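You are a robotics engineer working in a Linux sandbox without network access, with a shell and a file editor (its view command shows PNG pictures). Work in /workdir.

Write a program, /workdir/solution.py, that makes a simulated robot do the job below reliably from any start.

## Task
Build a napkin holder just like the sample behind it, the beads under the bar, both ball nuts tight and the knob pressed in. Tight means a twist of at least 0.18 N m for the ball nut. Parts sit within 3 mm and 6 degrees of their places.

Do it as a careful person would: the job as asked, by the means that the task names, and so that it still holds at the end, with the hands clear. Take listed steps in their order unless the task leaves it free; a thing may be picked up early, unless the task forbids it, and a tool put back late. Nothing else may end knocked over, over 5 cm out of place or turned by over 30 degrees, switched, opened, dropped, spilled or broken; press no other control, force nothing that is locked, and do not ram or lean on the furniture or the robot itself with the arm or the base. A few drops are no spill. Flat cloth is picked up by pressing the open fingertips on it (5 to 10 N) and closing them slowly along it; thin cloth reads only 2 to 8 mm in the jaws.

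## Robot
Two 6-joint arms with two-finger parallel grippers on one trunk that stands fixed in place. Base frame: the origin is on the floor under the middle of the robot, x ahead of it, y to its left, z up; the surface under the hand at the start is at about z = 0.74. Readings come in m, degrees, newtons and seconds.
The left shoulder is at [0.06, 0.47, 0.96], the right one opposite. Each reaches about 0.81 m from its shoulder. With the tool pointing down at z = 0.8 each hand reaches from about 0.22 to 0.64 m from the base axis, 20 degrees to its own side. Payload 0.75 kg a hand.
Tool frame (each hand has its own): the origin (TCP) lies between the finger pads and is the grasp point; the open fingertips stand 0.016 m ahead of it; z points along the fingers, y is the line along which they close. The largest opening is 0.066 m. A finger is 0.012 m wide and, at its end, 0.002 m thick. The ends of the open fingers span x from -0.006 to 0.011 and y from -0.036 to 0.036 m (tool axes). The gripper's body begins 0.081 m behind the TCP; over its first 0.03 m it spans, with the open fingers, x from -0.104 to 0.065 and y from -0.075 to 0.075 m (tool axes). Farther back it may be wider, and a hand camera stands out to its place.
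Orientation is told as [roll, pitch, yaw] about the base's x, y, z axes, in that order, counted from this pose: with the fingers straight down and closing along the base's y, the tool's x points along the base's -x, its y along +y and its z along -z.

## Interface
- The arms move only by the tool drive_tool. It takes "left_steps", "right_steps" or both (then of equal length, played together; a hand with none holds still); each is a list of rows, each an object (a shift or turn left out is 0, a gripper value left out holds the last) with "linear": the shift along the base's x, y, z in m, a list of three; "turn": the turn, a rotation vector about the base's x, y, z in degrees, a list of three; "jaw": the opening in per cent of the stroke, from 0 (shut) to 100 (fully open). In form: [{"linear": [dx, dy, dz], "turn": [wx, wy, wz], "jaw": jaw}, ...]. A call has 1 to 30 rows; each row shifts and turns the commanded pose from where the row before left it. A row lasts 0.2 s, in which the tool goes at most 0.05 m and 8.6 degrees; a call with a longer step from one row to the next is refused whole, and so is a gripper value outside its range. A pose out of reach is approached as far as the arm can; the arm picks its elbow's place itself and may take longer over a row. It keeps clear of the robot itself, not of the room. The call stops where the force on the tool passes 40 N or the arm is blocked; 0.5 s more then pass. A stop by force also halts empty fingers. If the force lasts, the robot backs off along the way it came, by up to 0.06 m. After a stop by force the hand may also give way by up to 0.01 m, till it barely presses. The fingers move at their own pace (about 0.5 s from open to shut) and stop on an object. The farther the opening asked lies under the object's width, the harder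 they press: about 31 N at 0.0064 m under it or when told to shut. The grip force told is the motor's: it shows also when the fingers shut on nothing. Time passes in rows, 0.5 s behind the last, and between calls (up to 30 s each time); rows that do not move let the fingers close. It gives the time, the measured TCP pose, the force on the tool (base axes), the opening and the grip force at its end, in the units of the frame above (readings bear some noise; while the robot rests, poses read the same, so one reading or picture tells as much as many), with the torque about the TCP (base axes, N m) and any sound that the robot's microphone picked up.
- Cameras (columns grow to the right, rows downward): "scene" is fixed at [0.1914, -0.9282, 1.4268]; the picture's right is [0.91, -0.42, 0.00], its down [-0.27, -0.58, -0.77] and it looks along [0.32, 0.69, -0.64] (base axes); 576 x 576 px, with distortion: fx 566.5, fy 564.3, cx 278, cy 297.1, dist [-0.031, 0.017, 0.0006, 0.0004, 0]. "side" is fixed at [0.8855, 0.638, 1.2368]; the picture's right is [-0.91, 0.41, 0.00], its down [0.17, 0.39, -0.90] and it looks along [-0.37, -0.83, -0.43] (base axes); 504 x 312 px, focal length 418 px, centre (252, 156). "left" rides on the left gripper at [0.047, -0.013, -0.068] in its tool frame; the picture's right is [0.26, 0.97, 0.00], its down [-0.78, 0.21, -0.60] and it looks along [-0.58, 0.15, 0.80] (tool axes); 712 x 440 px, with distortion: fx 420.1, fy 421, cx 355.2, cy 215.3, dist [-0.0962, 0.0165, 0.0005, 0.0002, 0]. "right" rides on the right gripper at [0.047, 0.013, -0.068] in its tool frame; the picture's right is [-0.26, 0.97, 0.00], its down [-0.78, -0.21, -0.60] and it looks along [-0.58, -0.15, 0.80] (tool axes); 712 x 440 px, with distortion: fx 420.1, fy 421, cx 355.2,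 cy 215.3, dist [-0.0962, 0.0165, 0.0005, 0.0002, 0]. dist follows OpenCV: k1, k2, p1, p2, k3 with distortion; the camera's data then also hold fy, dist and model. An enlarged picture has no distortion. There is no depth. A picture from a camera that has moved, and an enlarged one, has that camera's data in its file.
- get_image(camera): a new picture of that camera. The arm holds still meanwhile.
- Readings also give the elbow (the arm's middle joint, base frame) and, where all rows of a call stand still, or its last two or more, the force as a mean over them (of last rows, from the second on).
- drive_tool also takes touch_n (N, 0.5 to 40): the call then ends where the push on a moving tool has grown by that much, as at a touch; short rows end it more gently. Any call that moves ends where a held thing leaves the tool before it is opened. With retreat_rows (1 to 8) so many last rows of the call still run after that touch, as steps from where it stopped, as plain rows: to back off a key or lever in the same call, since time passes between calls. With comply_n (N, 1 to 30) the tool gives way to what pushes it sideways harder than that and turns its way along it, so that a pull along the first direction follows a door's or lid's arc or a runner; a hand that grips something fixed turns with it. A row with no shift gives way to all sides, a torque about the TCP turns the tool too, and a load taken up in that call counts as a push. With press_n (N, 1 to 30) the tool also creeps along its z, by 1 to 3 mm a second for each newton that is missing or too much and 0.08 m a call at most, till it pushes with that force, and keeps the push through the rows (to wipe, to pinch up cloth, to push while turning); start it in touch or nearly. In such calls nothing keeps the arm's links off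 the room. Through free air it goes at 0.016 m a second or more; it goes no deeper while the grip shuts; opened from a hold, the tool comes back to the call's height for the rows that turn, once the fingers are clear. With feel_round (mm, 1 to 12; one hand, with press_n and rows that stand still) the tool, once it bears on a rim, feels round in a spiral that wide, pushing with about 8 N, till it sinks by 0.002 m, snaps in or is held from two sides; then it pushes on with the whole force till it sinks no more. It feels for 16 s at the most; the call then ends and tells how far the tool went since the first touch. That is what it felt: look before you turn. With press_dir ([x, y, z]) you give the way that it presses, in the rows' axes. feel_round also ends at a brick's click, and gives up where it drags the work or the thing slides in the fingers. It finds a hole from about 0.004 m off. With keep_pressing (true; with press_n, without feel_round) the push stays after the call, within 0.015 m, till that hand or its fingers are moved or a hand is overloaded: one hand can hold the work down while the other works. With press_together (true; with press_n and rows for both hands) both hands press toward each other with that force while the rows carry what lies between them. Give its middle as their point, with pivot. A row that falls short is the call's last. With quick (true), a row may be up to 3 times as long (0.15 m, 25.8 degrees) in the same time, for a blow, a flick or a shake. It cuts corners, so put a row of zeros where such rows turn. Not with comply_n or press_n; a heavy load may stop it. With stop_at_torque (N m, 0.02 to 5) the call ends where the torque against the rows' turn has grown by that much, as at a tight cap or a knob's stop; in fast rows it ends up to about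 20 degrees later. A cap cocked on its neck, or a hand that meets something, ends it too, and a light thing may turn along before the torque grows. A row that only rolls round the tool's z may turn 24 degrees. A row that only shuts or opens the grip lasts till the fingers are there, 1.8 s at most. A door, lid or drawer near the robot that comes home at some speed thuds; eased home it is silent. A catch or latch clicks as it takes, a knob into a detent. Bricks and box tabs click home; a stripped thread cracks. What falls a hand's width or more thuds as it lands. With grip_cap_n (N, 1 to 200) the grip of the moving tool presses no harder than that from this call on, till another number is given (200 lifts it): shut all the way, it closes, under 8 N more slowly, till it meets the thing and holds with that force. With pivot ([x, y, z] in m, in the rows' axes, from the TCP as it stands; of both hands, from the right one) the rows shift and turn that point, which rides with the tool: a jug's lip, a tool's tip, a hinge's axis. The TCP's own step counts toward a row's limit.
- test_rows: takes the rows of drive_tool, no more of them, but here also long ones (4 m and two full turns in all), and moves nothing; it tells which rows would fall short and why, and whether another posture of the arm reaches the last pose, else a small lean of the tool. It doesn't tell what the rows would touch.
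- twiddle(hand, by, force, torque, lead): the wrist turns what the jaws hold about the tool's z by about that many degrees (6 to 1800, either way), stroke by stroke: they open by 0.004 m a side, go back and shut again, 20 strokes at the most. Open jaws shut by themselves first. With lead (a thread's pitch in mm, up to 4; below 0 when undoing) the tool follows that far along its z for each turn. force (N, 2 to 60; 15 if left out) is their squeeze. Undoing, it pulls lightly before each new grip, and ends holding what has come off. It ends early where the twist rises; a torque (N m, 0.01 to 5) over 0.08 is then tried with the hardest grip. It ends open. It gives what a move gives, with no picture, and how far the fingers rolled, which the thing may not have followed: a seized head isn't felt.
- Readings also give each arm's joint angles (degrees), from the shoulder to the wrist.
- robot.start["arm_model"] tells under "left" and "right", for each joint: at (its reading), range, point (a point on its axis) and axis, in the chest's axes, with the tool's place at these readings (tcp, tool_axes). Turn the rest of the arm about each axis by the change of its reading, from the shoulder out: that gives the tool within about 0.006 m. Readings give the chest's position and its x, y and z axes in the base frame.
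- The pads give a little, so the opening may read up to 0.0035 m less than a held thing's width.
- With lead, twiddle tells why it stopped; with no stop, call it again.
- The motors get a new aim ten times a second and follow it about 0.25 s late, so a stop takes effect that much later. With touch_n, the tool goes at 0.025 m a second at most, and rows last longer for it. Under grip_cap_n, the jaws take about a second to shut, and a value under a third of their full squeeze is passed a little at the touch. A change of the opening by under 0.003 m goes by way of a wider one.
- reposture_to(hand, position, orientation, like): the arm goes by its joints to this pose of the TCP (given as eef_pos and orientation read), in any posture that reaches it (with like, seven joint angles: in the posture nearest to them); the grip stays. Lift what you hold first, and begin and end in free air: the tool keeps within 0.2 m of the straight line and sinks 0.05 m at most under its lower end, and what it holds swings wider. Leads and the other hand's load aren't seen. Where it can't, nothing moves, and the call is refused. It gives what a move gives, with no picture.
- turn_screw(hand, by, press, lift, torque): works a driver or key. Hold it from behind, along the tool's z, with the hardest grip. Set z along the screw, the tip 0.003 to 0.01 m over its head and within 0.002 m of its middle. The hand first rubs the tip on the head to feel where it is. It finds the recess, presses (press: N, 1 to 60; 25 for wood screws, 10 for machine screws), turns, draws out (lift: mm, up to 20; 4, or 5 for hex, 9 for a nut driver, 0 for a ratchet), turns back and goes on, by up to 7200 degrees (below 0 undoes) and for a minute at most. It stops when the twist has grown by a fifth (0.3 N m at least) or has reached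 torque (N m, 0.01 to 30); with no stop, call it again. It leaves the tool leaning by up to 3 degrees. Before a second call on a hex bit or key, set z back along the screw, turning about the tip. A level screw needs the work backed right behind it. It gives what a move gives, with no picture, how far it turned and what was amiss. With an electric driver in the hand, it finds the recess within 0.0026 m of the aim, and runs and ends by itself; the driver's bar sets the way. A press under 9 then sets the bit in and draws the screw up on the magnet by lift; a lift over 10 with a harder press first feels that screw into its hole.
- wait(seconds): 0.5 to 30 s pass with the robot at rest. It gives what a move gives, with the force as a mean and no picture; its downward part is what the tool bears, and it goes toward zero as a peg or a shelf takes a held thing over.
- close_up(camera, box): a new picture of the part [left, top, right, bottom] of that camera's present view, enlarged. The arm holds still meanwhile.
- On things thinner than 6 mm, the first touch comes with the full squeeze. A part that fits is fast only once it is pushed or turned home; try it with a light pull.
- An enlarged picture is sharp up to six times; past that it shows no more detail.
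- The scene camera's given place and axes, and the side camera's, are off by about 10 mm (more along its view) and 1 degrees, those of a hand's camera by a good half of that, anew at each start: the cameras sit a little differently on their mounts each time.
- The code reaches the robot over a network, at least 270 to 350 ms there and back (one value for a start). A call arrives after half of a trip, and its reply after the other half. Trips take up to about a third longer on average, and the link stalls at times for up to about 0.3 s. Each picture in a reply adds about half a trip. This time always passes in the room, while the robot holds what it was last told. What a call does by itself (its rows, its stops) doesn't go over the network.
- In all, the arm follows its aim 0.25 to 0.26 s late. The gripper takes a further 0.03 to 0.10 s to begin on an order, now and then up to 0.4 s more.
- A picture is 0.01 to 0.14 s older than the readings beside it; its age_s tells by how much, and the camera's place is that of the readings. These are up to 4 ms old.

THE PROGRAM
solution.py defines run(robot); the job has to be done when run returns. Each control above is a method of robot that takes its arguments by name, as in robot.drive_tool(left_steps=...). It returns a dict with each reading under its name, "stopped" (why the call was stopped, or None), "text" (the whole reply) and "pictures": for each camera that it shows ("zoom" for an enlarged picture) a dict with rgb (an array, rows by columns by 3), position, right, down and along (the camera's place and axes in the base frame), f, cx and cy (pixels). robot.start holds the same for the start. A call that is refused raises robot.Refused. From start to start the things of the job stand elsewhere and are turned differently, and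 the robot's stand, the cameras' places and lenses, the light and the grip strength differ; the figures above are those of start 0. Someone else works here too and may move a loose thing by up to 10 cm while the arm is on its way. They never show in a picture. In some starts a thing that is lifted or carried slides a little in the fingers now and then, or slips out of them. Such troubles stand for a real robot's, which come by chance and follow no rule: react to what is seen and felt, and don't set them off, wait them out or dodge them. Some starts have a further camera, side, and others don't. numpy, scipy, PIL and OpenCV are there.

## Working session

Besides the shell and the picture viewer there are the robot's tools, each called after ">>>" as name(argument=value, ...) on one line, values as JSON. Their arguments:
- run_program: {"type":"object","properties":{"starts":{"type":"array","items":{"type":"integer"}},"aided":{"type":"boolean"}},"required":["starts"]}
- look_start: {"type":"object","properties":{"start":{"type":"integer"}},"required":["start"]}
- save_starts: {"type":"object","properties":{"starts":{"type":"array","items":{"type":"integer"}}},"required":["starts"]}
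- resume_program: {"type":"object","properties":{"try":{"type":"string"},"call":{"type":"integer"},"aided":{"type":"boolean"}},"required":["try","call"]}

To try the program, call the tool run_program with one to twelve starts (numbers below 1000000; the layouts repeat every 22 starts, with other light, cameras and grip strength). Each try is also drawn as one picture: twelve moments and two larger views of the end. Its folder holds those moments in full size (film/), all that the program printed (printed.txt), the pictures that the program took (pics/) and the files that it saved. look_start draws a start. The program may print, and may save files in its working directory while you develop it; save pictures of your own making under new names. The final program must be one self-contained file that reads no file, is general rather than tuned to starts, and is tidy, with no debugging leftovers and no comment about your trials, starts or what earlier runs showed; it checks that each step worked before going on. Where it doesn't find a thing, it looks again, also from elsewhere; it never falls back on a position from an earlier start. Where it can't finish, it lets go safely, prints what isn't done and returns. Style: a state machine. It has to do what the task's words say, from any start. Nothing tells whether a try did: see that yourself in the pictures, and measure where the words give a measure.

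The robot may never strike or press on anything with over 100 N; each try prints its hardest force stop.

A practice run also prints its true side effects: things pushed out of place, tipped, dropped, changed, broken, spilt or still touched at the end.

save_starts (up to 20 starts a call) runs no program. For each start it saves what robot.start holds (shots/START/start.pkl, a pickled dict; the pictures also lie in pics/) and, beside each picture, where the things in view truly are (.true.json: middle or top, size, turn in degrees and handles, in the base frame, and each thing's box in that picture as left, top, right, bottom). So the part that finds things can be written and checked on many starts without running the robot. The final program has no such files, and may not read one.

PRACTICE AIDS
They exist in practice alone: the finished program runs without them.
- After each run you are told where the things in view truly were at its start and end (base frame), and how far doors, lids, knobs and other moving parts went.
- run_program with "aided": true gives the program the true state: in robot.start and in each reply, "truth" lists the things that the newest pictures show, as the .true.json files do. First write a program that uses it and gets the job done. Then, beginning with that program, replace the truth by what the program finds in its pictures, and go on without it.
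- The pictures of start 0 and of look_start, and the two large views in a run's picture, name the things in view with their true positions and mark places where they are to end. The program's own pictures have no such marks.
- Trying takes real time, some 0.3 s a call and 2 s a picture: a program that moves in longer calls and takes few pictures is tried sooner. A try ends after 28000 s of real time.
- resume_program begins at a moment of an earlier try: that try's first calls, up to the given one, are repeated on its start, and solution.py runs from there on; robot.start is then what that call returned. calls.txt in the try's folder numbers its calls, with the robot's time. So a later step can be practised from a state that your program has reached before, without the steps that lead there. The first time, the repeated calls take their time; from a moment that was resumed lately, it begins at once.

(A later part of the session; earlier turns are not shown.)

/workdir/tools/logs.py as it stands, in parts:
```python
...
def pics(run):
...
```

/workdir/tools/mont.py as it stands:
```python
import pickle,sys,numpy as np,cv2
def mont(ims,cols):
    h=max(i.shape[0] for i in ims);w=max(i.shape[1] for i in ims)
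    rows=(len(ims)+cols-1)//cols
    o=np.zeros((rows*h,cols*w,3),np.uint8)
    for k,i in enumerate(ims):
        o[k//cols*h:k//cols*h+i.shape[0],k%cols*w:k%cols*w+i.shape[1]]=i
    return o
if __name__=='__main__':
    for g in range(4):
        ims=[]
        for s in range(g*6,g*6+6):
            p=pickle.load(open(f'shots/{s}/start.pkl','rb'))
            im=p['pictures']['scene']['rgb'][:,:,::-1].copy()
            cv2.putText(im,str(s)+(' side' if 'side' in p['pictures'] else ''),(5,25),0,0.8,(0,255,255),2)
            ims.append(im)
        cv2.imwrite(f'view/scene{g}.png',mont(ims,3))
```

```bash
cd /workdir; cat src/b_vision.py; cat src/dev_log.py; cat tools/lib.py tools/logs.py tools/m.py tools/truth.py
```

```text
# ---------------------------------------------------------------- shapes


def box_corners(low, high):
    return np.array([[x, y, z] for x in (low[0], high[0]) for y in (low[1], high[1]) for z in (low[2], high[2])], float)


class Shape:
    """What a camera can see of a rigid thing: sharp edges, round surfaces, and convex solids that hide what lies behind."""

    def __init__(self):
        self.edges = np.zeros((0, 4, 3))      # point, tangent, and the normals of the two faces that meet there
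        self.darker = np.zeros((0, 3))        # the side on which an edge is known to be the darker
        self.rounds = []                      # (axis position, rows of radius, height, radial and axial normal)
        self.balls = []                       # (centre, radius, lowest z, highest z)
        self.solids = []                      # corner points of convex pieces
        self._planes = None

    def _add(self, points, tangents, first, second, darker=0.0):
        rows = np.stack([np.broadcast_to(a, points.shape) for a in (points, tangents, first, second)], 1)
        self.edges = np.concatenate([self.edges, rows])
        self.darker = np.concatenate([self.darker, np.broadcast_to(darker, points.shape)])
        return self

    def line(self, a, b, first, second, step=0.002, darker=0.0):
        a, b = np.asarray(a, float), np.asarray(b, float)
        n = max(2, int(norm(b - a) / step))
        return self._add(a + np.outer((np.arange(n) + 0.5) / n, b - a), unit(b - a), first, second, darker)

    def circle(self, centre, radius, facing=1, hole=False, dark=True, n=20):
        a = np.arange(n) * 2 * math.pi / n
        out = np.c_[np.cos(a), np.sin(a), np.zeros(n)]
        return self._add(centre + out * radius, np.cross(UP, out), UP * facing, UP * facing if hole else out,
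                         -out if hole and dark else 0.0)

    def box(self, low, high, bottom=True, step=0.002, solid=True):
        ends = np.array([low, high], float)
        axes = np.eye(3)
        for k in range(3):
            i, j = (k + 1) % 3, (k + 2) % 3
            for si in (0, 1):
                for sj in (0, 1):
                    a, b = ends.copy()
                    a[i] = b[i] = ends[si, i]
                    a[j] = b[j] = ends[sj, j]
                    if bottom or k == 2 or a[2] > ends[0, 2]:
                        self.line(a, b, axes[i] * (2 * si - 1), axes[j] * (2 * sj - 1), step)
        if solid:
            self.solids.append(box_corners(low, high))
        return self

    def round(self, profile, at=(0, 0, 0), step=0.001):
        """A surface turned about z through the profile's (radius, height) points, from the bottom up."""
        profile = np.array(profile, float)
        for a, b in zip(profile, profile[1:]):
            n = max(1, int(norm(b - a) / step))
            outward = unit(vec(b[1] - a[1], a[0] - b[0]))
            rows = np.c_[a + np.outer((np.arange(n) + 0.5) / n, b - a), np.tile(outward, (n, 1))]
            if self.rounds and np.array_equal(self.rounds[-1][0], at):
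                rows = np.vstack([self.rounds.pop()[1], rows])
            self.rounds.append((np.array(at, float), rows))
        return self

    def ball(self, centre, radius, low=-1.0, high=1.0):
        self.balls.append((np.array(centre, float), radius, low, high))
        return self

    def post(self, radius, low, high, at=(0, 0, 0), top_radius=None):
        """A round solid about z."""
        a = np.arange(10) * math.pi / 5
        ring = np.c_[np.cos(a), np.sin(a), np.zeros(10)]
        self.solids.append(np.vstack([ring * radius + UP * low, ring * (top_radius or radius) + UP * high]) + at)
        return self

    def planes(self):
        if self._planes is None:
            self._planes = [np.unique(np.round(ConvexHull(s).equations, 6), axis=0) for s in self.solids]
        return self._planes

    def outline(self, eye):
        """Points on the contours seen from eye, the normals across them, and whether the darker side is known."""
        P, tangent, first, second = self.edges.transpose(1, 0, 2)
        look = unit(eye - P)
        front = np.maximum((first * look).sum(1), (second * look).sum(1)) > 0.08
        across = unit(np.cross(tangent, look))
        points, normals, signs = [P[front]], [across[front]], [-np.sign((across * self.darker).sum(1))[front]]
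        for at, rows in self.rounds:
            e = eye - at
            r, z, nr, nz = rows.T
            c = (nr * r + nz * (z - e[2])) / (nr * norm(e[:2]) + 1e-9)
            seen = np.abs(c) < 1
            for side in (-1, 1):
                a = math.atan2(e[1], e[0]) + side * np.arccos(c[seen])
                out = np.c_[np.cos(a), np.sin(a), np.zeros(len(a))]
                points.append(at + out * r[seen, None] + np.outer(z[seen], UP))
                normals.append(out * nr[seen, None] + np.outer(nz[seen], UP))
        for centre, radius, low, high in self.balls:
            d = eye - centre
            u = unit(np.cross(d, vec(0.31, 0.53, 0.79)))
            a = np.arange(64) * math.pi / 32
            s = radius / norm(d)
            out = (np.outer(np.cos(a), u) + np.outer(np.sin(a), np.cross(unit(d), u))) * math.sqrt(max(0, 1 - s * s)) + unit(d) * s
            on = centre + out * radius
            keep = (on[:, 2] > low) & (on[:, 2] < high)
            points.append(on[keep])
            normals.append(out[keep])
        points, normals = np.vstack(points), np.vstack(normals)
        return points, normals, np.r_[signs[0], np.zeros(len(points) - len(signs[0]))]

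    def hides(self, eye, points, margin, clear=0.0015):
        """Which points are out of eye's sight behind the solids, these grown by margin."""
        hidden = np.zeros(len(points), bool)
        rays = points - eye
        length = np.linalg.norm(rays, axis=1)
        for corners, planes in zip(self.solids, self.planes()):
            centre = corners.mean(0) - eye
            near = np.flatnonzero(centre @ centre - (rays @ centre / length) ** 2
                                  < (np.linalg.norm(corners - eye - centre, axis=1).max() + abs(margin)) ** 2)
            if not len(near):
                continue
            rate = rays[near] @ planes[:, :3].T
            rate[np.abs(rate) < 1e-12] = 1e-12
            t = (margin - planes[:, 3] - planes[:, :3] @ eye) / rate
            enter = np.where(rate < 0, t, -np.inf).max(1)
            leave = np.where(rate > 0, t, np.inf).min(1)
            hidden[near] |= (enter < leave) & (leave > 0) & (enter < 1 - (clear + 2 * max(margin, 0)) / length[near])
        return hidden


# ---------------------------------------------------------------- pictures


class View:
    """A picture and the pose of the camera that took it."""

    def __init__(self, picture):
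        self.rgb = np.ascontiguousarray(picture["rgb"])
        self.height, self.width = self.rgb.shape[:2]
        self.f = vec(picture["f"], picture.get("fy") or picture["f"])
        self.centre = vec(picture["cx"], picture["cy"]) - PIXEL_ORIGIN
        self.dist = np.array(picture["dist"] if picture.get("dist") is not None else np.zeros(5), float)
        u, _, vt = np.linalg.svd(np.c_[picture["right"], picture["down"], picture["along"]])
        self.T = pose(picture["position"], u @ vt)
        self.smooth = cv2.GaussianBlur(self.rgb.astype(np.float32), (0, 0), 0.7)
        self.blind = np.zeros((self.height, self.width), bool)
        self._maps = {}

    def pixels(self, local):
        """Where points given in the camera's axes fall in the picture."""
        xy = local[:, :2] / np.maximum(local[:, 2:], 1e-3)
        if self.dist.any():
            k1, k2, p1, p2, k3 = self.dist
            x, y = xy.T
            r2 = np.minimum(x * x + y * y, 2.0)
            xy = xy * (1 + r2 * (k1 + r2 * (k2 + r2 * k3)))[:, None] + np.c_[
                2 * p1 * x * y + p2 * (r2 + 2 * x * x), p1 * (r2 + 2 * y * y) + 2 * p2 * x * y]
        return xy * self.f + self.centre

    def project(self, points):
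        return self.pixels(apply(inv(self.T), np.atleast_2d(points)))

    def rays(self, pixels):
        K = np.array([[self.f[0], 0, self.centre[0]], [0, self.f[1], self.centre[1]], [0, 0, 1]])
        xy = cv2.undistortPoints(np.asarray(pixels, float).reshape(-1, 1, 2), K, self.dist)[:, 0]
        return unit(np.c_[xy, np.ones(len(xy))]) @ self.T[:3, :3].T

    def on_level(self, pixels, z):
        rays = self.rays(pixels)
        return self.T[:3, 3] + rays * ((z - self.T[2, 3]) / rays[:, 2])[:, None]

    def shows(self, pixels, border=3):
        inside = ((pixels >= border) & (pixels < (self.width - border - 1, self.height - border - 1))).all(1)
        u, v = np.round(pixels[inside]).astype(int).T
        inside[inside] = ~self.blind[v, u]
        return inside

    def sample(self, pixels):
        grid = np.asarray(pixels, np.float32)
        flat = grid.ndim == 2
        grid = grid[:, None] if flat else grid
        values = cv2.remap(self.smooth, grid[..., 0], grid[..., 1], cv2.INTER_LINEAR, borderMode=cv2.BORDER_REPLICATE)
        return values[:, 0] if flat else values

    def edge_maps(self, step):
        """How surely an edge of each of eight directions lies near each place, on a grid of step pixels."""
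        if step not in self._maps:
            self._maps[step] = edge_maps(self.smooth, step)
        return self._maps[step]


def contrast(change, level):
    """The strength of a colour change relative to the brightness around it; a change of hue counts the more."""
    relative = change / (level + 14)
    grey = relative.mean(-1)
    return np.sqrt(grey ** 2 + 2.0 * ((relative - grey[..., None]) ** 2).sum(-1)), grey


def edge_maps(image, step):
    level = cv2.blur(image, (7, 7))
    gx, gy = (cv2.Sobel(image, cv2.CV_32F, i, 1 - i, scale=1 / 8) / (level + 14) for i in (1, 0))
    gx, gy = (np.dstack([g.mean(2), 1.4 * (g - g.mean(2, keepdims=True))]) for g in (gx, gy))
    xx, yy, xy = (gx * gx).sum(2), (gy * gy).sum(2), (gx * gy).sum(2)
    strength = np.sqrt(xx + yy)
    strength = np.maximum(strength - cv2.blur(strength, (9, 9)), 0)
    strength = strength ** 2 / (strength ** 2 + 0.02 ** 2)
    direction = np.arctan2(2 * xy, xx - yy)
    maps = []
    for k in range(8):
        layer = strength * np.maximum(np.cos(direction - k * math.pi / 4), 0) ** 2
        layer = cv2.dilate(layer.astype(np.float32), np.ones((step | 1, step | 1), np.uint8))
        maps.append(cv2.GaussianBlur(layer, (0, 0), 0.5 * step)[::step, ::step])
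    return np.array(maps)


class Fit:
    """The result of matching shapes to a picture."""

    def __init__(self, T, information, support, count, cost):
        self.T, self.information, self.support, self.count, self.cost = T, information, support, count, cost

    @property
    def merit(self):
        return (self.support - 0.35) * self.count - self.cost


def contour(view, members, T, others=(), spacing=4.0):
    """The visible contour of members (shape, pose within T): points in T's axes, pixel normals, darker sides, owners."""
    to_camera = inv(view.T) @ T
    eye = inv(to_camera)[:3, 3]
    rows = []
    for owner, (shape, M) in enumerate(members):
        P, N, sign = shape.outline(apply(inv(M), eye))
        rows.append(np.c_[apply(M, P), N @ M[:3, :3].T, sign, np.full(len(P), owner)])
    rows = np.vstack(rows)
    local = apply(to_camera, rows[:, :3])
    pixels = view.pixels(local)
    keep = (local[:, 2] > 0.02) & view.shows(pixels)
    rows, local, pixels = rows[keep], local[keep], pixels[keep]
    normals = unit((rows[:, 3:6] @ to_camera[:3, :3].T)[:, :2])
    cell = np.c_[pixels // spacing, np.arctan2(normals[:, 1], normals[:, 0]) // 0.8] @ vec(1e6, 1e2, 1)
    keep = np.sort(np.unique(cell, return_index=True)[1])
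    rows, normals = rows[keep], normals[keep]
    hidden = np.zeros(len(rows), bool)
    for shape, M in members:
        hidden |= shape.hides(apply(inv(M), eye), apply(inv(M), rows[:, :3]), -0.0003)
    for shape, M, margin in others:
        back = inv(M) @ T
        hidden |= shape.hides(apply(back, eye), apply(back, rows[:, :3]), margin)
    return rows[~hidden, :3], normals[~hidden], rows[~hidden, 6], rows[~hidden, 7].astype(int)


def edge_candidates(view, pixels, normals, signs, reach):
    """Offsets along each normal at which the picture has an edge, and how much each is to be believed."""
    offsets = np.arange(-reach - 4, reach + 5, dtype=np.float32)
    line = pixels[:, None] + normals[:, None] * offsets[None, :, None]
    along = np.c_[-normals[:, 1], normals[:, 0]][:, None] * 0.9
    ahead, behind = view.sample(line + along), view.sample(line - along)
    colours = (view.sample(line) + ahead + behind) / 3
    level = cv2.blur(colours, (7, 1))[:, 1:-1]
    strength, grey = contrast((colours[:, 2:] - colours[:, :-2]) / 2, level)
    sideways = contrast((ahead - behind)[:, 1:-1] / 1.8, level)[0]
    left, mid, right = strength[:, 2:-4], strength[:, 3:-3], strength[:, 4:-2]
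    sharp = np.maximum(mid - np.minimum(strength[:, :-6], strength[:, 6:]), 0)
    belief = sharp ** 2 / (sharp ** 2 + 0.018 ** 2) * (0.6 + 0.4 * np.tanh(sharp / 0.1))
    belief *= (mid >= left) & (mid > right) & (grey[:, 3:-3] * signs[:, None] >= 0) & (sideways[:, 3:-3] < 0.8 * mid)
    belief *= view.shows(line[:, 4:-4].reshape(-1, 2), 1).reshape(belief.shape)
    return offsets[4:-4] + 0.5 * (left - right) / np.minimum(left - 2 * mid + right, -1e-9) * (belief > 0), belief


def pixel_rates(view, T, points, normals):
    """How far each point moves along its pixel normal as T is nudged."""
    world = apply(T, points)
    local = apply(inv(view.T), world)
    pixels = view.pixels(local)
    rate = np.stack([((view.pixels(local + axis * 1e-5) - pixels) * normals).sum(1) / 1e-5 for axis in np.eye(3)], 1)
    rate = rate @ view.T[:3, :3].T
    return pixels, np.c_[rate, np.cross(world - T[:3, 3], rate)]


def refine(view, members, T, prior, covariance, others=(), reaches=(9, 5, 3), spacing=4.0):
    """Slide the members' pose from T onto the picture's edges, held by a prior pose with that covariance."""
    precision = np.linalg.inv(covariance)
    result = Fit(T, np.zeros((6, 6)), 0.0, 0, 0.0)
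    for reach in reaches:
        points, normals, signs, _ = contour(view, members, T, others, spacing)
        if len(points) < 6:
            return result
        pixels, J = pixel_rates(view, T, points, normals)
        offsets, belief = edge_candidates(view, pixels, normals, signs, reach)
        away, step = difference(T, prior), np.zeros(6)
        for width in np.geomspace(reach * 0.6, max(0.8, reach * 0.22), 6):
            miss = offsets - (J @ step)[:, None]
            like = belief * np.exp(-0.5 * (miss / width) ** 2)
            total = like.sum(1)
            weight = total / (total + 0.15) / (width ** 2 + 0.5)
            information = (J * weight[:, None]).T @ J
            pull = J.T @ (weight * (like * miss).sum(1) / (total + 1e-9))
            step += np.linalg.solve(information + precision, pull - precision @ (away + step))
        T = nudged(T, step)
        close = (belief * np.exp(-0.5 * ((offsets - (J @ step)[:, None]) / 1.2) ** 2)).max(1)
        away = difference(T, prior)
        result = Fit(T, information, float(np.minimum(close / 0.6, 1).mean()), len(points), 0.5 * away @ precision @ away)
    return result


def search(view, members, T, covariance, others=(), most=3, step=3):
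    """Poses near T at which the members' contour, shifted, turned and scaled as a whole, lies on the picture's edges."""
    points, normals, _, _ = contour(view, members, T, others, 7.0)
    if len(points) < 6:
        return []
    pick = np.linspace(0, len(points) - 1, min(len(points), 160)).astype(int)
    points, normals = points[pick], normals[pick]
    pixels, Ju = pixel_rates(view, T, points, vec(1, 0))
    Jv = pixel_rates(view, T, points, vec(0, 1))[1]
    J = np.stack([Ju, Jv], 1)
    mean = J.mean(0)
    root = np.linalg.cholesky(covariance)
    _, spread, modes = np.linalg.svd((J - mean).reshape(-1, 6) @ root / math.sqrt(len(points)), full_matrices=False)
    shift_covariance = mean @ covariance @ mean.T + np.eye(2)
    span = np.minimum(np.ceil(3 * np.sqrt(np.diag(shift_covariance)) / step).astype(int), 40)
    maps = np.pad(view.edge_maps(step), ((0, 0), (90, 90), (90, 90)))
    layer = np.round(np.arctan2(normals[:, 1], normals[:, 0]) / (math.pi / 8)).astype(int) % 8
    windows = np.lib.stride_tricks.sliding_window_view(maps, (2 * span[1] + 1, 2 * span[0] + 1), (1, 2))
    shifts = np.stack(np.meshgrid(np.arange(-span[0], span[0] + 1), np.arange(-span[1], span[1] + 1)), -1) * step
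    penalty = 0.004 * np.einsum("...i,ij,...j", shifts, np.linalg.inv(shift_covariance), shifts)
    counts = [min(int(2.2 * s / (1.1 * step) + 0.5), limit) for s, limit in zip(spread, (4, 3, 1))]
    found = []
    for amounts in itertools.product(*(np.linspace(-2.2, 2.2, 2 * n + 1) if n else [0.0] for n in counts)):
        bend = root @ (modes[:3].T @ amounts)
        moved = pixels + (J - mean) @ bend
        u, v = np.clip(np.round(moved / step).astype(int) + 90 - span, 0, np.array(windows.shape[2:0:-1]) - 1).T
        score = windows[layer, v, u].mean(0) - penalty - 0.004 * np.dot(amounts, amounts)
        best = np.unravel_index(score.argmax(), score.shape)
        found.append((score[best], moved + shifts[best]))
    poses, taken = [], []
    for _, moved in sorted(found, key=lambda item: -item[0]):
        if all(np.abs(moved - other).mean() > 1.5 * step for other in taken):
            taken.append(moved)
            guess = T
            for _ in range(2):
                now = view.project(apply(guess, points))
                A = J.reshape(-1, 6) / 4
                guess = nudged(guess, np.linalg.solve(A.T @ A + np.linalg.inv(covariance), A.T @ (moved - now).ravel() / 4
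                                                      - np.linalg.solve(covariance, difference(guess, T))))
            poses.append(guess)
            if len(poses) == most:
                break
    return poses


def locate(view, members, T, covariance, others=(), wide=True):
    """The pose near T that best explains the picture."""
    guesses = [T] + (search(view, members, T, covariance, others) if wide else [])
    fits = [refine(view, members, guess, T, covariance, others, (7, 4), 6.0) for guess in guesses]
    return refine(view, members, max(fits, key=lambda fit: fit.merit).T, T, covariance, others, (3, 3), 3.0)


def spread(shift, turn, about=None, T=None):
    """A covariance of nudges from their sizes in m and degrees; with about, T turns about that point instead."""
    C = np.diag(np.r_[np.broadcast_to(shift, 3), np.broadcast_to(turn, 3) * DEG] ** 2)
    return C if about is None else carried(C, about, T[:3, 3])


def lever(start, end):
    """Maps a nudge about the point start to the same motion as a nudge about the point end."""
    A = np.eye(6)
    A[:3, 3:] = np.cross(np.eye(3), end - start).T
    return A


def carried(covariance, start, end):
    return lever(start, end) @ covariance @ lever(start, end).T


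# ---------------------------------------------------------------- development recorder
import pickle as _pickle, time as _time, traceback as _traceback, os as _os


class Recorder:
    def __init__(self, robot):
        self._robot = robot
        self._file = open("log.pkl", "wb")
        self.Refused = robot.Refused
        self.start = robot.start
        self.count = 0
        self._dump("start", {}, robot.start)

    def _dump(self, name, kw, reply):
        r = dict(reply)
        r["pictures"] = {c: {**p, "rgb": cv2.imencode(".png", p["rgb"][:, :, ::-1], [cv2.IMWRITE_PNG_COMPRESSION, 1])[1]}
                         for c, p in reply.get("pictures", {}).items()}
        _pickle.dump((name, kw, r), self._file)
        self._file.flush()

    def note(self, tag, data):
        _pickle.dump(("note", tag, data), self._file)

    def __getattr__(self, name):
        def call(**kw):
            try:
                reply = getattr(self._robot, name)(**kw)
            except self.Refused as e:
                _pickle.dump(("refused", (name, kw), str(e)), self._file)
                raise
            self.count += 1
            self._dump(name, kw, reply)
            return reply
        return call
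import sys,time,os
sys.path.insert(0,'/workdir/tools')
from logs import *; from mont import mont
for _f in sorted(os.listdir('/workdir/src')):
    if _f[1]=='_' and _f.endswith('.py'): exec(compile(open('/workdir/src/'+_f).read(),_f,'exec'))
np.set_printoptions(linewidth=170,suppress=True,precision=3)
U6=np.array([1e3,1e3,1e3,1/DEG,1/DEG,1/DEG])
def draw(view,members,T,others=(),im=None,col=(0,255,0),sc=2,gamma=0.6):
    if im is None:
        im=cv2.resize(view.rgb[:,:,::-1],None,fx=sc,fy=sc,interpolation=cv2.INTER_CUBIC); im=np.ascontiguousarray((255*(im/255.)**gamma).astype(np.uint8))
    P,N,s,o=contour(view,members,T,others,3.0)
    if len(P):
        for p in view.project(apply(T,P)): cv2.circle(im,tuple(np.round(((p+.5)*sc-.5)*16).astype(int).tolist()),int(10*max(1,sc/2)),col,-1,cv2.LINE_AA,4)
    return im
def reading(r,h): return pose(r[h+'_eef_pos'],Rotation.from_euler('xyz',r[h+'_orientation'],degrees=True).as_matrix()@TOOL_DOWN)
from scipy.spatial import cKDTree
def dense(view,members,T):
    eye=apply(inv(T),view.T[:3,3]); Ps=[];Ns=[]
    for sh,M in members:
        P,N,_=sh.outline(apply(inv(M),eye)); Ps.append(apply(M,P)); Ns.append(N@M[:3,:3].T)
    P=np.vstack(Ps); N=unit(((np.vstack(Ns)@T[:3,:3].T)@view.T[:3,:3])[:,:2])
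    return view.project(apply(T,P)),N
def fit_params(make,G,keys,data,iters=4,reach=3,eps=5e-5,verbose=True):
    """data: list of [view,T,cov,others,extra]; make(G,extra)->members"""
    G=dict(G)
    for it in range(iters):
        A=np.eye(len(keys))/0.003**2; b=np.zeros(len(keys)); sup=[]
        cache={}
        for d in data:
            view,T,cov,others,ex=d
            key=repr(ex)
            if key not in cache: cache[key]=(make(G,ex),[make({**G,k:G[k]+eps},ex) for k in keys])
            mem,alts=cache[key]
            f=refine(view,mem,T,T,cov,others,(reach,3),3.0); d[1]=T=f.T; sup.append(f.support)
            P,N,S,_=contour(view,mem,T,others,3.0)
            if len(P)<6: continue
            px,J=pixel_rates(view,T,P,N); off,bel=edge_candidates(view,px,N,S,reach)
            like=bel*np.exp(-.5*(off/(reach*.5))**2); tot=like.sum(1); w=tot/(tot+.15); r=(like*off).sum(1)/(tot+1e-9)
            Jg=[]
            for m in alts:
                q,n=dense(view,m,T)
                i=cKDTree(np.c_[q,n*6]).query(np.c_[px,N*6])[1]
                dd=((q[i]-px)*n[i]).sum(1); dd[np.abs(dd)>1.5]=0
                Jg.append(dd/eps)
            Jg=np.array(Jg).T
            Hpp=(J*w[:,None]).T@J+np.linalg.inv(cov); Hpg=(J*w[:,None]).T@Jg
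            A+=(Jg*w[:,None]).T@Jg-Hpg.T@np.linalg.solve(Hpp,Hpg)
            b+=Jg.T@(w*r)-Hpg.T@np.linalg.solve(Hpp,J.T@(w*r))
        x=np.linalg.solve(A,b)
        for k,v in zip(keys,x): G[k]+=v
        if verbose and it in(0,iters-1): print('sup %.3f'%np.mean(sup),' '.join('%s=%.2f'%(k,G[k]*1e3) for k in keys))
    return G
def darkmask(v):
    return cv2.dilate((cv2.morphologyEx(((v.smooth.max(2)<45)&(np.ptp(v.smooth,axis=2)<9)).astype(np.uint8),cv2.MORPH_OPEN,np.ones((15,15)))),np.ones((7,7)))>0
def topview(v,z,x0,x1,y0,y1,res):
    xs=np.arange(x1,x0,-res); ys=np.arange(y1,y0,-res)
    X,Y=np.meshgrid(xs,ys,indexing='ij')
    px=v.project(np.c_[X.ravel(),Y.ravel(),np.full(X.size,z)]).reshape(*X.shape,2).astype(np.float32)
    return cv2.remap(v.rgb[:,:,::-1].copy(),px[...,0],px[...,1],cv2.INTER_CUBIC)
def rawview(f):
    import json
    j=json.load(open(f+'.json')); j['rgb']=cv2.imread(f+'.png')[:,:,::-1]; return View(j)
import pickle,cv2,numpy as np
def load(run):
    f=open(f'/workdir/runs/{run}/log.pkl','rb'); out=[]
    while True:
        try: out.append(pickle.load(f))
        except Exception: break
    return out
def dec(p):
    p=dict(p); p['rgb']=np.ascontiguousarray(cv2.imdecode(p['rgb'],1)[:,:,::-1]); return p
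def pics(run):
    last=None; out=[]
    for name,kw,r in load(run):
        if name in('note','refused'): continue
        if 'time' in r: last=r
        for c,p in r['pictures'].items():
            out.append((kw.get('camera',c),dec(p),last))
    return out
import sys,cv2,numpy as np,os
sys.path.insert(0,'/workdir/tools')
from mont import mont
# usage: m.py out cols scale files...
out,cols,sc=sys.argv[1],int(sys.argv[2]),float(sys.argv[3])
ims=[]
for f in sys.argv[4:]:
    im=cv2.imread(f)
    im=cv2.resize(im,None,fx=sc,fy=sc,interpolation=cv2.INTER_CUBIC if sc>1 else cv2.INTER_AREA)
    cv2.putText(im,os.path.basename(f)[:-4],(3,14),0,0.5,(0,255,255),1)
    ims.append(im)
cv2.imwrite('/workdir/view/'+out+'.png',mont(ims,cols))
import json,glob
def things(s):
    out={}
    for f in glob.glob(f'/workdir/shots/{s}/pics/*.true.json'):
        for t in json.load(open(f))['things']:
            out[(t['name'],tuple(t['centre']))]=t
    return list(out.values())
if __name__=='__main__':
    names=set()
    for s in range(24):
        T=things(s)
        names|={t['name'] for t in T}
        o=[]
        for n,a in [('holder base','B'),('name plate','P'),('teal weight bar','W'),('top rail','R'),('brass collar','C')]:
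            for t in T:
                if t['name']==n: o.append(f"{a}({t['centre'][0]:.3f},{t['centre'][1]:.3f},{t['centre'][2]:.3f},{t['yaw']:.0f}"+(f",t{t['tilt']}" if t['tilt'] else '')+')')
        print(s,' '.join(o))
    print(names)
    for s in range(24):
        for t in things(s):
            if t['name'] not in ('holder base','name plate','teal weight bar','top rail','brass collar','teal bead','dark spindle','pale spindle'): print(s,t)
```

```bash
cd /workdir; ls runs runs/003_start0/pics; cat exp/calib.py; cat tools/t_fing.py tools/t_pnp.py tools/t_cal2.py; cat shots/0/pics/000_scene.true.json | head -c 2500
```

```text
runs:
003_start0
004_start0
005_start0
005_start1
005_start6
005_start8

runs/003_start0/pics:
000_left.json
000_left.png
000_right.json
000_right.png
000_scene.json
000_scene.png
000_side.json
000_side.png
001_zoom.json
001_zoom.png
002_zoom.json
002_zoom.png
003_zoom.json
003_zoom.png
004_zoom.json
004_zoom.png
005_zoom.json
005_zoom.png
006_zoom.json
006_zoom.png
007_zoom.json
007_zoom.png
008_zoom.json
008_zoom.png
010_right.json
010_right.png
013_right.json
013_right.png
014_zoom.json
014_zoom.png
017_right.json
017_right.png
019_right.json
019_right.png
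022_right.json
022_right.png
024_left.json
024_left.png
class A:
    def __init__(s,robot,h):
        s.robot,s.h=robot,h; s.K=Kinematics(robot.start['arm_model'][h],robot.start['chest position'])
        s.r=robot.start; s.cmd=s.T()
        c=robot.start['pictures'][h]; s.mount=inv(s.T())@pose(c['position'],np.c_[c['right'],c['down'],c['along']])
    def T(s): return pose(s.r[s.h+'_eef_pos'],Rotation.from_euler('xyz',s.r[s.h+'_orientation'],degrees=True).as_matrix()@TOOL_DOWN)
    def ok(s,T):
        q=s.K.inverse(T)
        return q is not None and q[1]<66*DEG and q[2]>22*DEG and abs(q[5])<165*DEG and 15*DEG<q[4]<115*DEG and abs(q[3])<100*DEG
    def go(s,T,jaw=None):
        q0,q1=s.K.inverse(s.cmd),s.K.inverse(T)
        d=difference(T,s.cmd)
        n=int(max(1,norm(d[:3])/0.03+1,np.abs(q1-q0).max()/(6*DEG)+1,norm(d[3:])/(7*DEG)+1))
        rows=[]
        for i in range(1,n+1):
            P=s.K.forward(q0+(q1-q0)*i/n); d=difference(P,s.cmd); s.cmd=P
            rows.append({'linear':d[:3].tolist(),'turn':(d[3:]/DEG).tolist()})
        if jaw is not None: rows[0]['jaw']=jaw
        rows+=[{}]
        for i in range(0,len(rows),30):
            s.r=s.robot.drive_tool(**{s.h+'_steps':rows[i:i+30]})
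            if s.r['stopped']: print(s.r['stopped'])
        s.robot.note('cmd',(s.h,s.cmd))
    def view(s,target,yaw,tilt,lean,dist):
        R=tool_axes(yaw,tilt,lean); Rc=R@s.mount[:3,:3]
        c=target-Rc@unit(vec(0,-0.15,1))*dist
        return pose(c,Rc)@inv(s.mount)
def run(robot):
    t0=_time.time()
    robot=Recorder(robot)
    L,R=A(robot,'left'),A(robot,'right')
    tr=robot.start['truth']
    B=vec(*[t for t in tr if t['name']=='holder base'][0]['centre']); B[2]=0.76
    S=np.mean([t['centre'] for t in tr if 'spindle' in t['name']],0); S[2]=0.77; S[0]-=0.02
    rng=np.random.default_rng(1)
    L.go(pose((0.25,0.25,1.08),tool_axes(-0.8)))
    for arm,tg,n in ((R,B,22),(L,S,16)):
        V=[]
        hd=math.atan2(*(tg-arm.K.shoulder)[1::-1])
        while len(V)<n:
            yaw=hd+rng.uniform(-130,130)*DEG
            T=arm.view(tg,yaw,rng.uniform(-20,35)*DEG,rng.uniform(-20,20)*DEG,rng.uniform(0.24,0.36))
            if arm.ok(T) and T[2,3]>0.94: V.append((yaw,T))
        V.sort(key=lambda v:v[0])
        V=V[::2]+V[1::2][::-1]
        for yaw,T in V:
            arm.go(T); robot.get_image(camera=arm.h)
        if arm is R:
            arm.go(pose((0.40,-0.45,0.90),tool_axes(0)))
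            for j in (100,70,40,15,100):
                arm.go(arm.cmd,jaw=j); robot.wait(seconds=0.6); robot.get_image(camera=arm.h)
    for p in ([0.80,-0.20,0.82],B,S):
        pass
    print('real',_time.time()-t0,'sim',L.r['time'])
from lib import *
F=dict(zt=.016,xc=.003,hw=.005,sa=.010,sb=.009,y0=0.0,ys=0.0,xa=.0035,za=-.005,ca=.006,cb=.006,th=.001,ox=.010,oy=.014)
def fingers(g,w):
    s=Shape(); L=.04
    for k in (-1,1):
        def p(x,z,dy=0): return vec(x,k*(w/2+g['y0']+g['ys']*(g['zt']-z)/L+dy),z)
        inn=vec(0,-k,0); X=vec(1,0,0)
        a,b=p(g['xc']+g['hw'],g['zt']),p(g['xc']-g['hw'],g['zt'])
        a2,b2=p(g['xc']+g['hw']+g['sa'],g['zt']-L),p(g['xc']-g['hw']-g['sb'],g['zt']-L)
        o,o2=p(g['xc']+g['hw'],g['zt'],g['th']),p(g['xc']+g['hw']+g['ox'],g['zt']-L,g['th']+g['oy'])
        s.line(a,b,inn,inn,.0005,darker=-UP).line(b,b2,inn,inn,.0007,darker=X).line(o,o2,X,X,.0007,darker=inn)
        s.line(a,a2,inn,inn,.001)
        c=p(g['xa'],g['za'])
        s.line(c,p(g['xa']+g['ca'],g['za']-.025),inn,inn,.001).line(c,p(g['xa']-g['cb'],g['za']-.025),inn,inn,.001)
    return s
if __name__=='__main__':
    data=[];nom=[]
    def add(p,r,h):
        v=View(p); v.T=inv(reading(r,h))@v.T; w=r[h+'_gripper_width']
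        f=locate(v,[(fingers(F,w),np.eye(4))],np.eye(4),spread(.007,.6,v.T[:3,3],np.eye(4)))
        if f.support>0.4: data.append([v,f.T,spread(.02,2,v.T[:3,3],np.eye(4)),(),round(w,4)])
        return f
    for s in range(24):
        st=pickle.load(open(f'/workdir/shots/{s}/start.pkl','rb'))
        for h in('left','right'): print('%.2f'%add(st['pictures'][h],st,h).support,end=' ')
    n0=len(data)
    for run in ['005_start0','005_start1','005_start6','005_start8']:
        for c,p,r in pics(run)[26:30]: print('%.2f'%add(p,r,'right').support,end=' ')
    print()
    keys=[k for k in F if k not in('zt','xc')]
    F2=fit_params(lambda g,w:[(fingers(g,w),np.eye(4))],F,keys,data,iters=4,reach=9)
    F2=fit_params(lambda g,w:[(fingers(g,w),np.eye(4))],F2,keys,data,iters=8,reach=4)
    E=np.array([difference(inv(d[1])@d[0].T,d[0].T)*U6 for d in data])
    print('mean',E[:n0].mean(0),'sd',E[:n0].std(0)); print(E[n0:].round(1))
    cv2.imwrite('/workdir/view/a.png',mont([draw(d[0],[(fingers(F2,d[4]),np.eye(4))],d[1],sc=1,gamma=.45) for d in data[:4]+data[n0:n0+4]],2))
    print(F2)
from lib import *
def base_shape(g):
    s=Shape().box((-.098,-.078,-g['t']),(.098,.078,0),bottom=False,step=0.004)
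    for x in (-1,1):
        for y in (-g['y2'],-g['y1'],g['y1'],g['y2']): s.circle((x*g['x'],y,0),g['r'],hole=True)
        at=(x*g['x'],0,0)
        s.round([(g['rr'],0.002),(g['rr'],g['h']-0.001),(g['rr']-0.001,g['h'])],at,0.002).post(g['rr'],0,g['h'],at).circle((x*g['x'],0,g['h']),g['rr']-.001,n=10)
    s.box((-g['sx'],g['sy']-g['sw'],0),(g['sx'],g['sy']+g['sw'],g['sh']),bottom=False)
    for k in (-1,1):
        s.line((-g['ix'],g['sy']+k*g['iw'],g['sh']),(g['ix'],g['sy']+k*g['iw'],g['sh']),UP,UP,darker=vec(0,-k,0))
        s.line((k*g['ix'],g['sy']-g['iw'],g['sh']),(k*g['ix'],g['sy']+g['iw'],g['sh']),UP,UP,darker=vec(-k,0,0))
    return s
G=dict(t=.018,x=.080,y1=.031,y2=.0605,r=.0042,rr=.003,h=.093,sx=.040,sy=-.070,sw=.007,sh=.011,ix=.036,iw=.0034)
if __name__=='__main__':
  for run in ['005_start0','005_start1','005_start6','005_start8']:
    L=load(run); tr=[t for t in L[0][2]['truth'] if t['name']=='holder base'][0]
    B=pose((tr['centre'][0],tr['centre'][1],0.758),rot_z(tr['yaw']*DEG)); sh=base_shape(G)
    out=[];ims=[]
    for c,p,r in pics(run)[4:26]:
        v=View(p); t0=time.time()
        v.blind=cv2.dilate((cv2.morphologyEx(((v.smooth.max(2)<45)&(np.ptp(v.smooth,axis=2)<9)).astype(np.uint8),cv2.MORPH_OPEN,np.ones((15,15)))),np.ones((7,7)))>0
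        f=locate(v,[(sh,np.eye(4))],B,spread(0.008,2.5,v.T[:3,3],B))
        cam=B@inv(f.T)@v.T
        print(run,round(f.support,2),f.count,round(time.time()-t0,2),(difference(cam,v.T)*U6).round(1))
        out.append((reading(r,'right'),v.T,cam,f.support,f.information,p,r))
        ims.append(draw(v,[(sh,np.eye(4))],f.T,sc=1))
    pickle.dump((out,B,L[0][2]),open(f'/tmp/pnp_{run}.pkl','wb'))
    cv2.imwrite(f'/workdir/view/{run}.png',mont(ims[:8],2))
from t_pnp import *
G.update(x=.080,y1=.031,y2=.060,r=.0039,rr=.00265,h=.0922,sx=.0399,sy=-.070,sw=.0074,sh=.0117,ix=.0355,iw=.0035)
sh=base_shape(G)
for run in ['005_start0','005_start1','005_start6','005_start8']:
    out,B,st=pickle.load(open(f'/tmp/pnp_{run}.pkl','rb'))
    K=Kinematics(st['arm_model']['right'],st['chest position'])
    mount=inv(out[0][0])@out[0][1]
    qs=[K.inverse(o[0]) for o in out]; cams=[];Hs=[]
    for Tt,Tc,cam,s,H,p,r in out:
        v=View(p); v.blind=darkmask(v); v.T=cam
        f=refine(v,[(sh,np.eye(4))],B,B,spread(.02,5),(),(3,3),3.)
        cams.append(inv(f.T)@v.T)
    sg=[np.sign(b-a)*(np.abs(b-a)>1*DEG) for a,b in zip([K.inverse(reading(st,'right'))]+qs,qs)]
    def grav(q):
        T,P,A=K.chain(q)
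        ms=[((P[1]+P[2])/2,.8,1),((P[2]+P[3])/2,.9,2),(P[3]+(T[:3,3]-P[3])*.4,.9,5)]
        return np.array([sum(np.cross(c-P[j],-UP*m*9.8)@A[j] for c,m,k in ms if k>=j) for j in range(6)])
    gs=[grav(q) for q in qs]; l0=(K.upper,K.fore,K.hand)
    for mode in ('base','link','base+link','base+comp','base+back','base+gsign','base+gain','base+link+comp+back+gsign+gain'):
        def res(x,full=False):
            R=[]
            K.upper,K.fore,K.hand=np.array(l0)+(x[24:27] if 'link' in mode else 0)
            for c,q,g,s in zip(cams,qs,gs,sg):
                dq=x[:6]+(x[12:18]*g if 'comp' in mode else 0)+(x[27:33]*s if 'back' in mode else 0)+(x[33:39]*np.tanh(g/.05) if 'gsign' in mode else 0)+(x[39:45]*q if 'gain' in mode else 0)
                T=K.forward(q+dq)@nudged(mount,x[6:12])
                if 'base' in mode: T=pose(K.shoulder)@nudged(np.eye(4),x[18:24])@pose(-K.shoulder)@T
                d=inv(B)@T@inv(c); R.append(difference(d,np.eye(4))*U6)
            R=np.array(R)
            if full: return R
            return np.r_[(R/[.4,.4,.4,.1,.1,.1]).ravel(),x[:6]/(3*DEG),x[6:9]/.006,x[9:12]/(.6*DEG),x[12:18]/.02,x[18:21]/.008,x[21:24]/(1*DEG),x[24:27]/.005,x[27:39]/(.5*DEG),x[39:]/.02]
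        s=least_squares(res,np.zeros(45),x_scale=.01,max_nfev=6); x=s.x
        print(run[4:],mode[:10].ljust(10),res(x,1).std(0).round(2),*[(n,(x[a]*k).round(2)) for n,a,k in (('base',slice(18,24),U6),('link',slice(24,27),1e3),('comp',slice(12,18),1/DEG),('back',slice(27,33),1/DEG),('gsign',slice(33,39),1/DEG),('gain',slice(39,45),100)) if n==mode.split('+')[-1]])
{"time_s": 0.0, "things": [{"name": "holder base", "centre": [0.503, -0.184, 0.796], "size": [0.196, 0.156, 0.111], "yaw": 0.0, "tilt": 0, "foot_top_z": [0.74, 0.851], "box": [199, 227, 331, 329]}, {"name": "teal bead", "centre": [0.406, 0.175, 0.762], "size": [0.019, 0.018, 0.012], "yaw": -89.0, "tilt": 0, "foot_top_z": [0.756, 0.768], "box": [155, 196, 163, 204]}, {"name": "teal bead", "centre": [0.407, 0.119, 0.762], "size": [0.019, 0.018, 0.012], "yaw": -89.0, "tilt": 0, "foot_top_z": [0.756, 0.768], "box": [162, 208, 171, 216]}, {"name": "teal weight bar", "centre": [0.623, -0.475, 0.762], "size": [0.188, 0.024, 0.012], "yaw": -13.0, "tilt": 0, "foot_top_z": [0.756, 0.768], "box": [349, 346, 470, 381]}, {"name": "name plate", "centre": [0.623, 0.095, 0.774], "size": [0.07, 0.006, 0.028], "yaw": -89.0, "tilt": 0, "foot_top_z": [0.76, 0.788], "box": [254, 177, 270, 200]}, {"name": "dark spindle", "centre": [0.551, 0.178, 0.786], "size": [0.013, 0.013, 0.081], "yaw": -89.0, "tilt": 0, "foot_top_z": [0.745, 0.826], "box": [215, 159, 223, 189]}, {"name": "dark spindle", "centre": [0.554, 0.01, 0.786], "size": [0.013, 0.013, 0.081], "yaw": -89.0, "tilt": 0, "foot_top_z": [0.745, 0.826], "box": [244, 193, 252, 225]}, {"name": "dark spindle", "centre": [0.482, 0.12, 0.786], "size": [0.013, 0.013, 0.081], "yaw": -89.0, "tilt": 0, "foot_top_z": [0.745, 0.826], "box": [194, 177, 202, 208]}, {"name": "dark spindle",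 "centre": [0.483, 0.064, 0.786], "size": [0.013, 0.013, 0.081], "yaw": -89.0, "tilt": 0, "foot_top_z": [0.745, 0.826], "box": [202, 188, 212, 220]}, {"name": "pale spindle", "centre": [0.552, 0.122, 0.786], "size": [0.013, 0.013, 0.081], "yaw": -89.0, "tilt": 0, "foot_top_z": [0.745, 0.826], "box": [224, 170, 232, 200]}, {"name": "pale spindle", "centre": [0.553, 0.066, 0.786], "size": [0.013, 0.013, 0.081], "yaw": -89.0, "tilt": 0, "foot_top_z": [0.745, 0.826], "box": [234, 182, 242, 212]}, {"name": "pale spindle", "centre": [0.481, 0.176, 0.786], "size": [0.013, 0.013, 0.081], "yaw": -89.0, "tilt": 0, "foot_top_z": [0.745, 0.826], "box": [185, 166, 194, 196]}, {"name": "pale spindle", "centre": [0.484, 0.008, 0.786], "size": [0.013, 0.013, 0.081], "yaw": -89.0, "tilt": 0, "foot_top_z": [0.745, 0.826], "box": [212, 201, 221, 233]}, {"name": "top rail", "centre": [0.32, -0.289, 0.746], "size": [0.15, 0.022, 0.012], "yaw": 76.0, "tilt": 0, "foot_top_z": [0.74, 0.752], "box": [177, 319, 196, 391]}, {"name": "top rail", "centre": [0.451, -0.606, 0.76], "
```

View /workdir/start0/pics/000_scene.png

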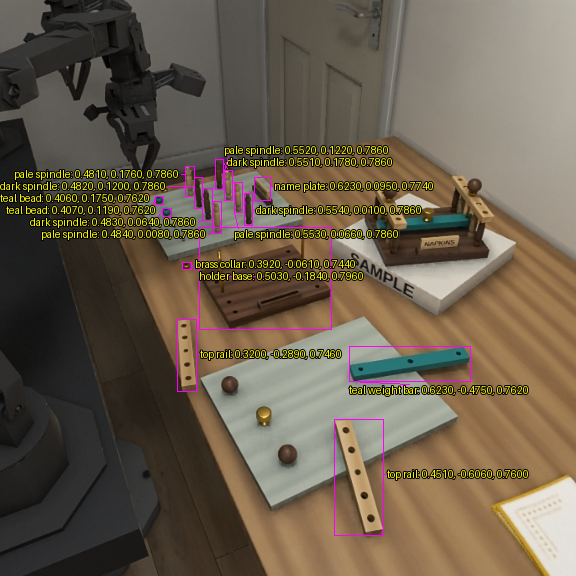

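View /workdir/runs/003_start0/pics/001_zoom.png

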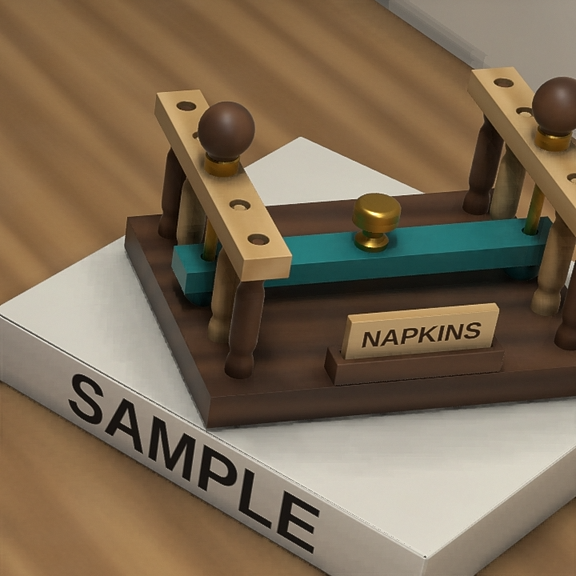

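```bash
cd /workdir/tools; cat > t_v.py <<'E'
from lib import *
P=pics('005_start0')
ims=[(255*(p['rgb'][:,:,::-1]/255.)**.8).astype(np.uint8) for c,p,r in P[31:47]]
cv2.imwrite('/workdir/view/a.png',mont([ims[i] for i in (0,3,6,9)],2))
print(P[31][1].keys())
E
python3 t_v.py; cd ..; python3 tools/m.py b 3 0.8 runs/003_start0/pics/00[2-7]_zoom.png
```

```text
dict_keys(['position', 'right', 'down', 'along', 'f', 'cx', 'cy', 'fy', 'dist', 'model', 'age_s', 'rgb'])
```

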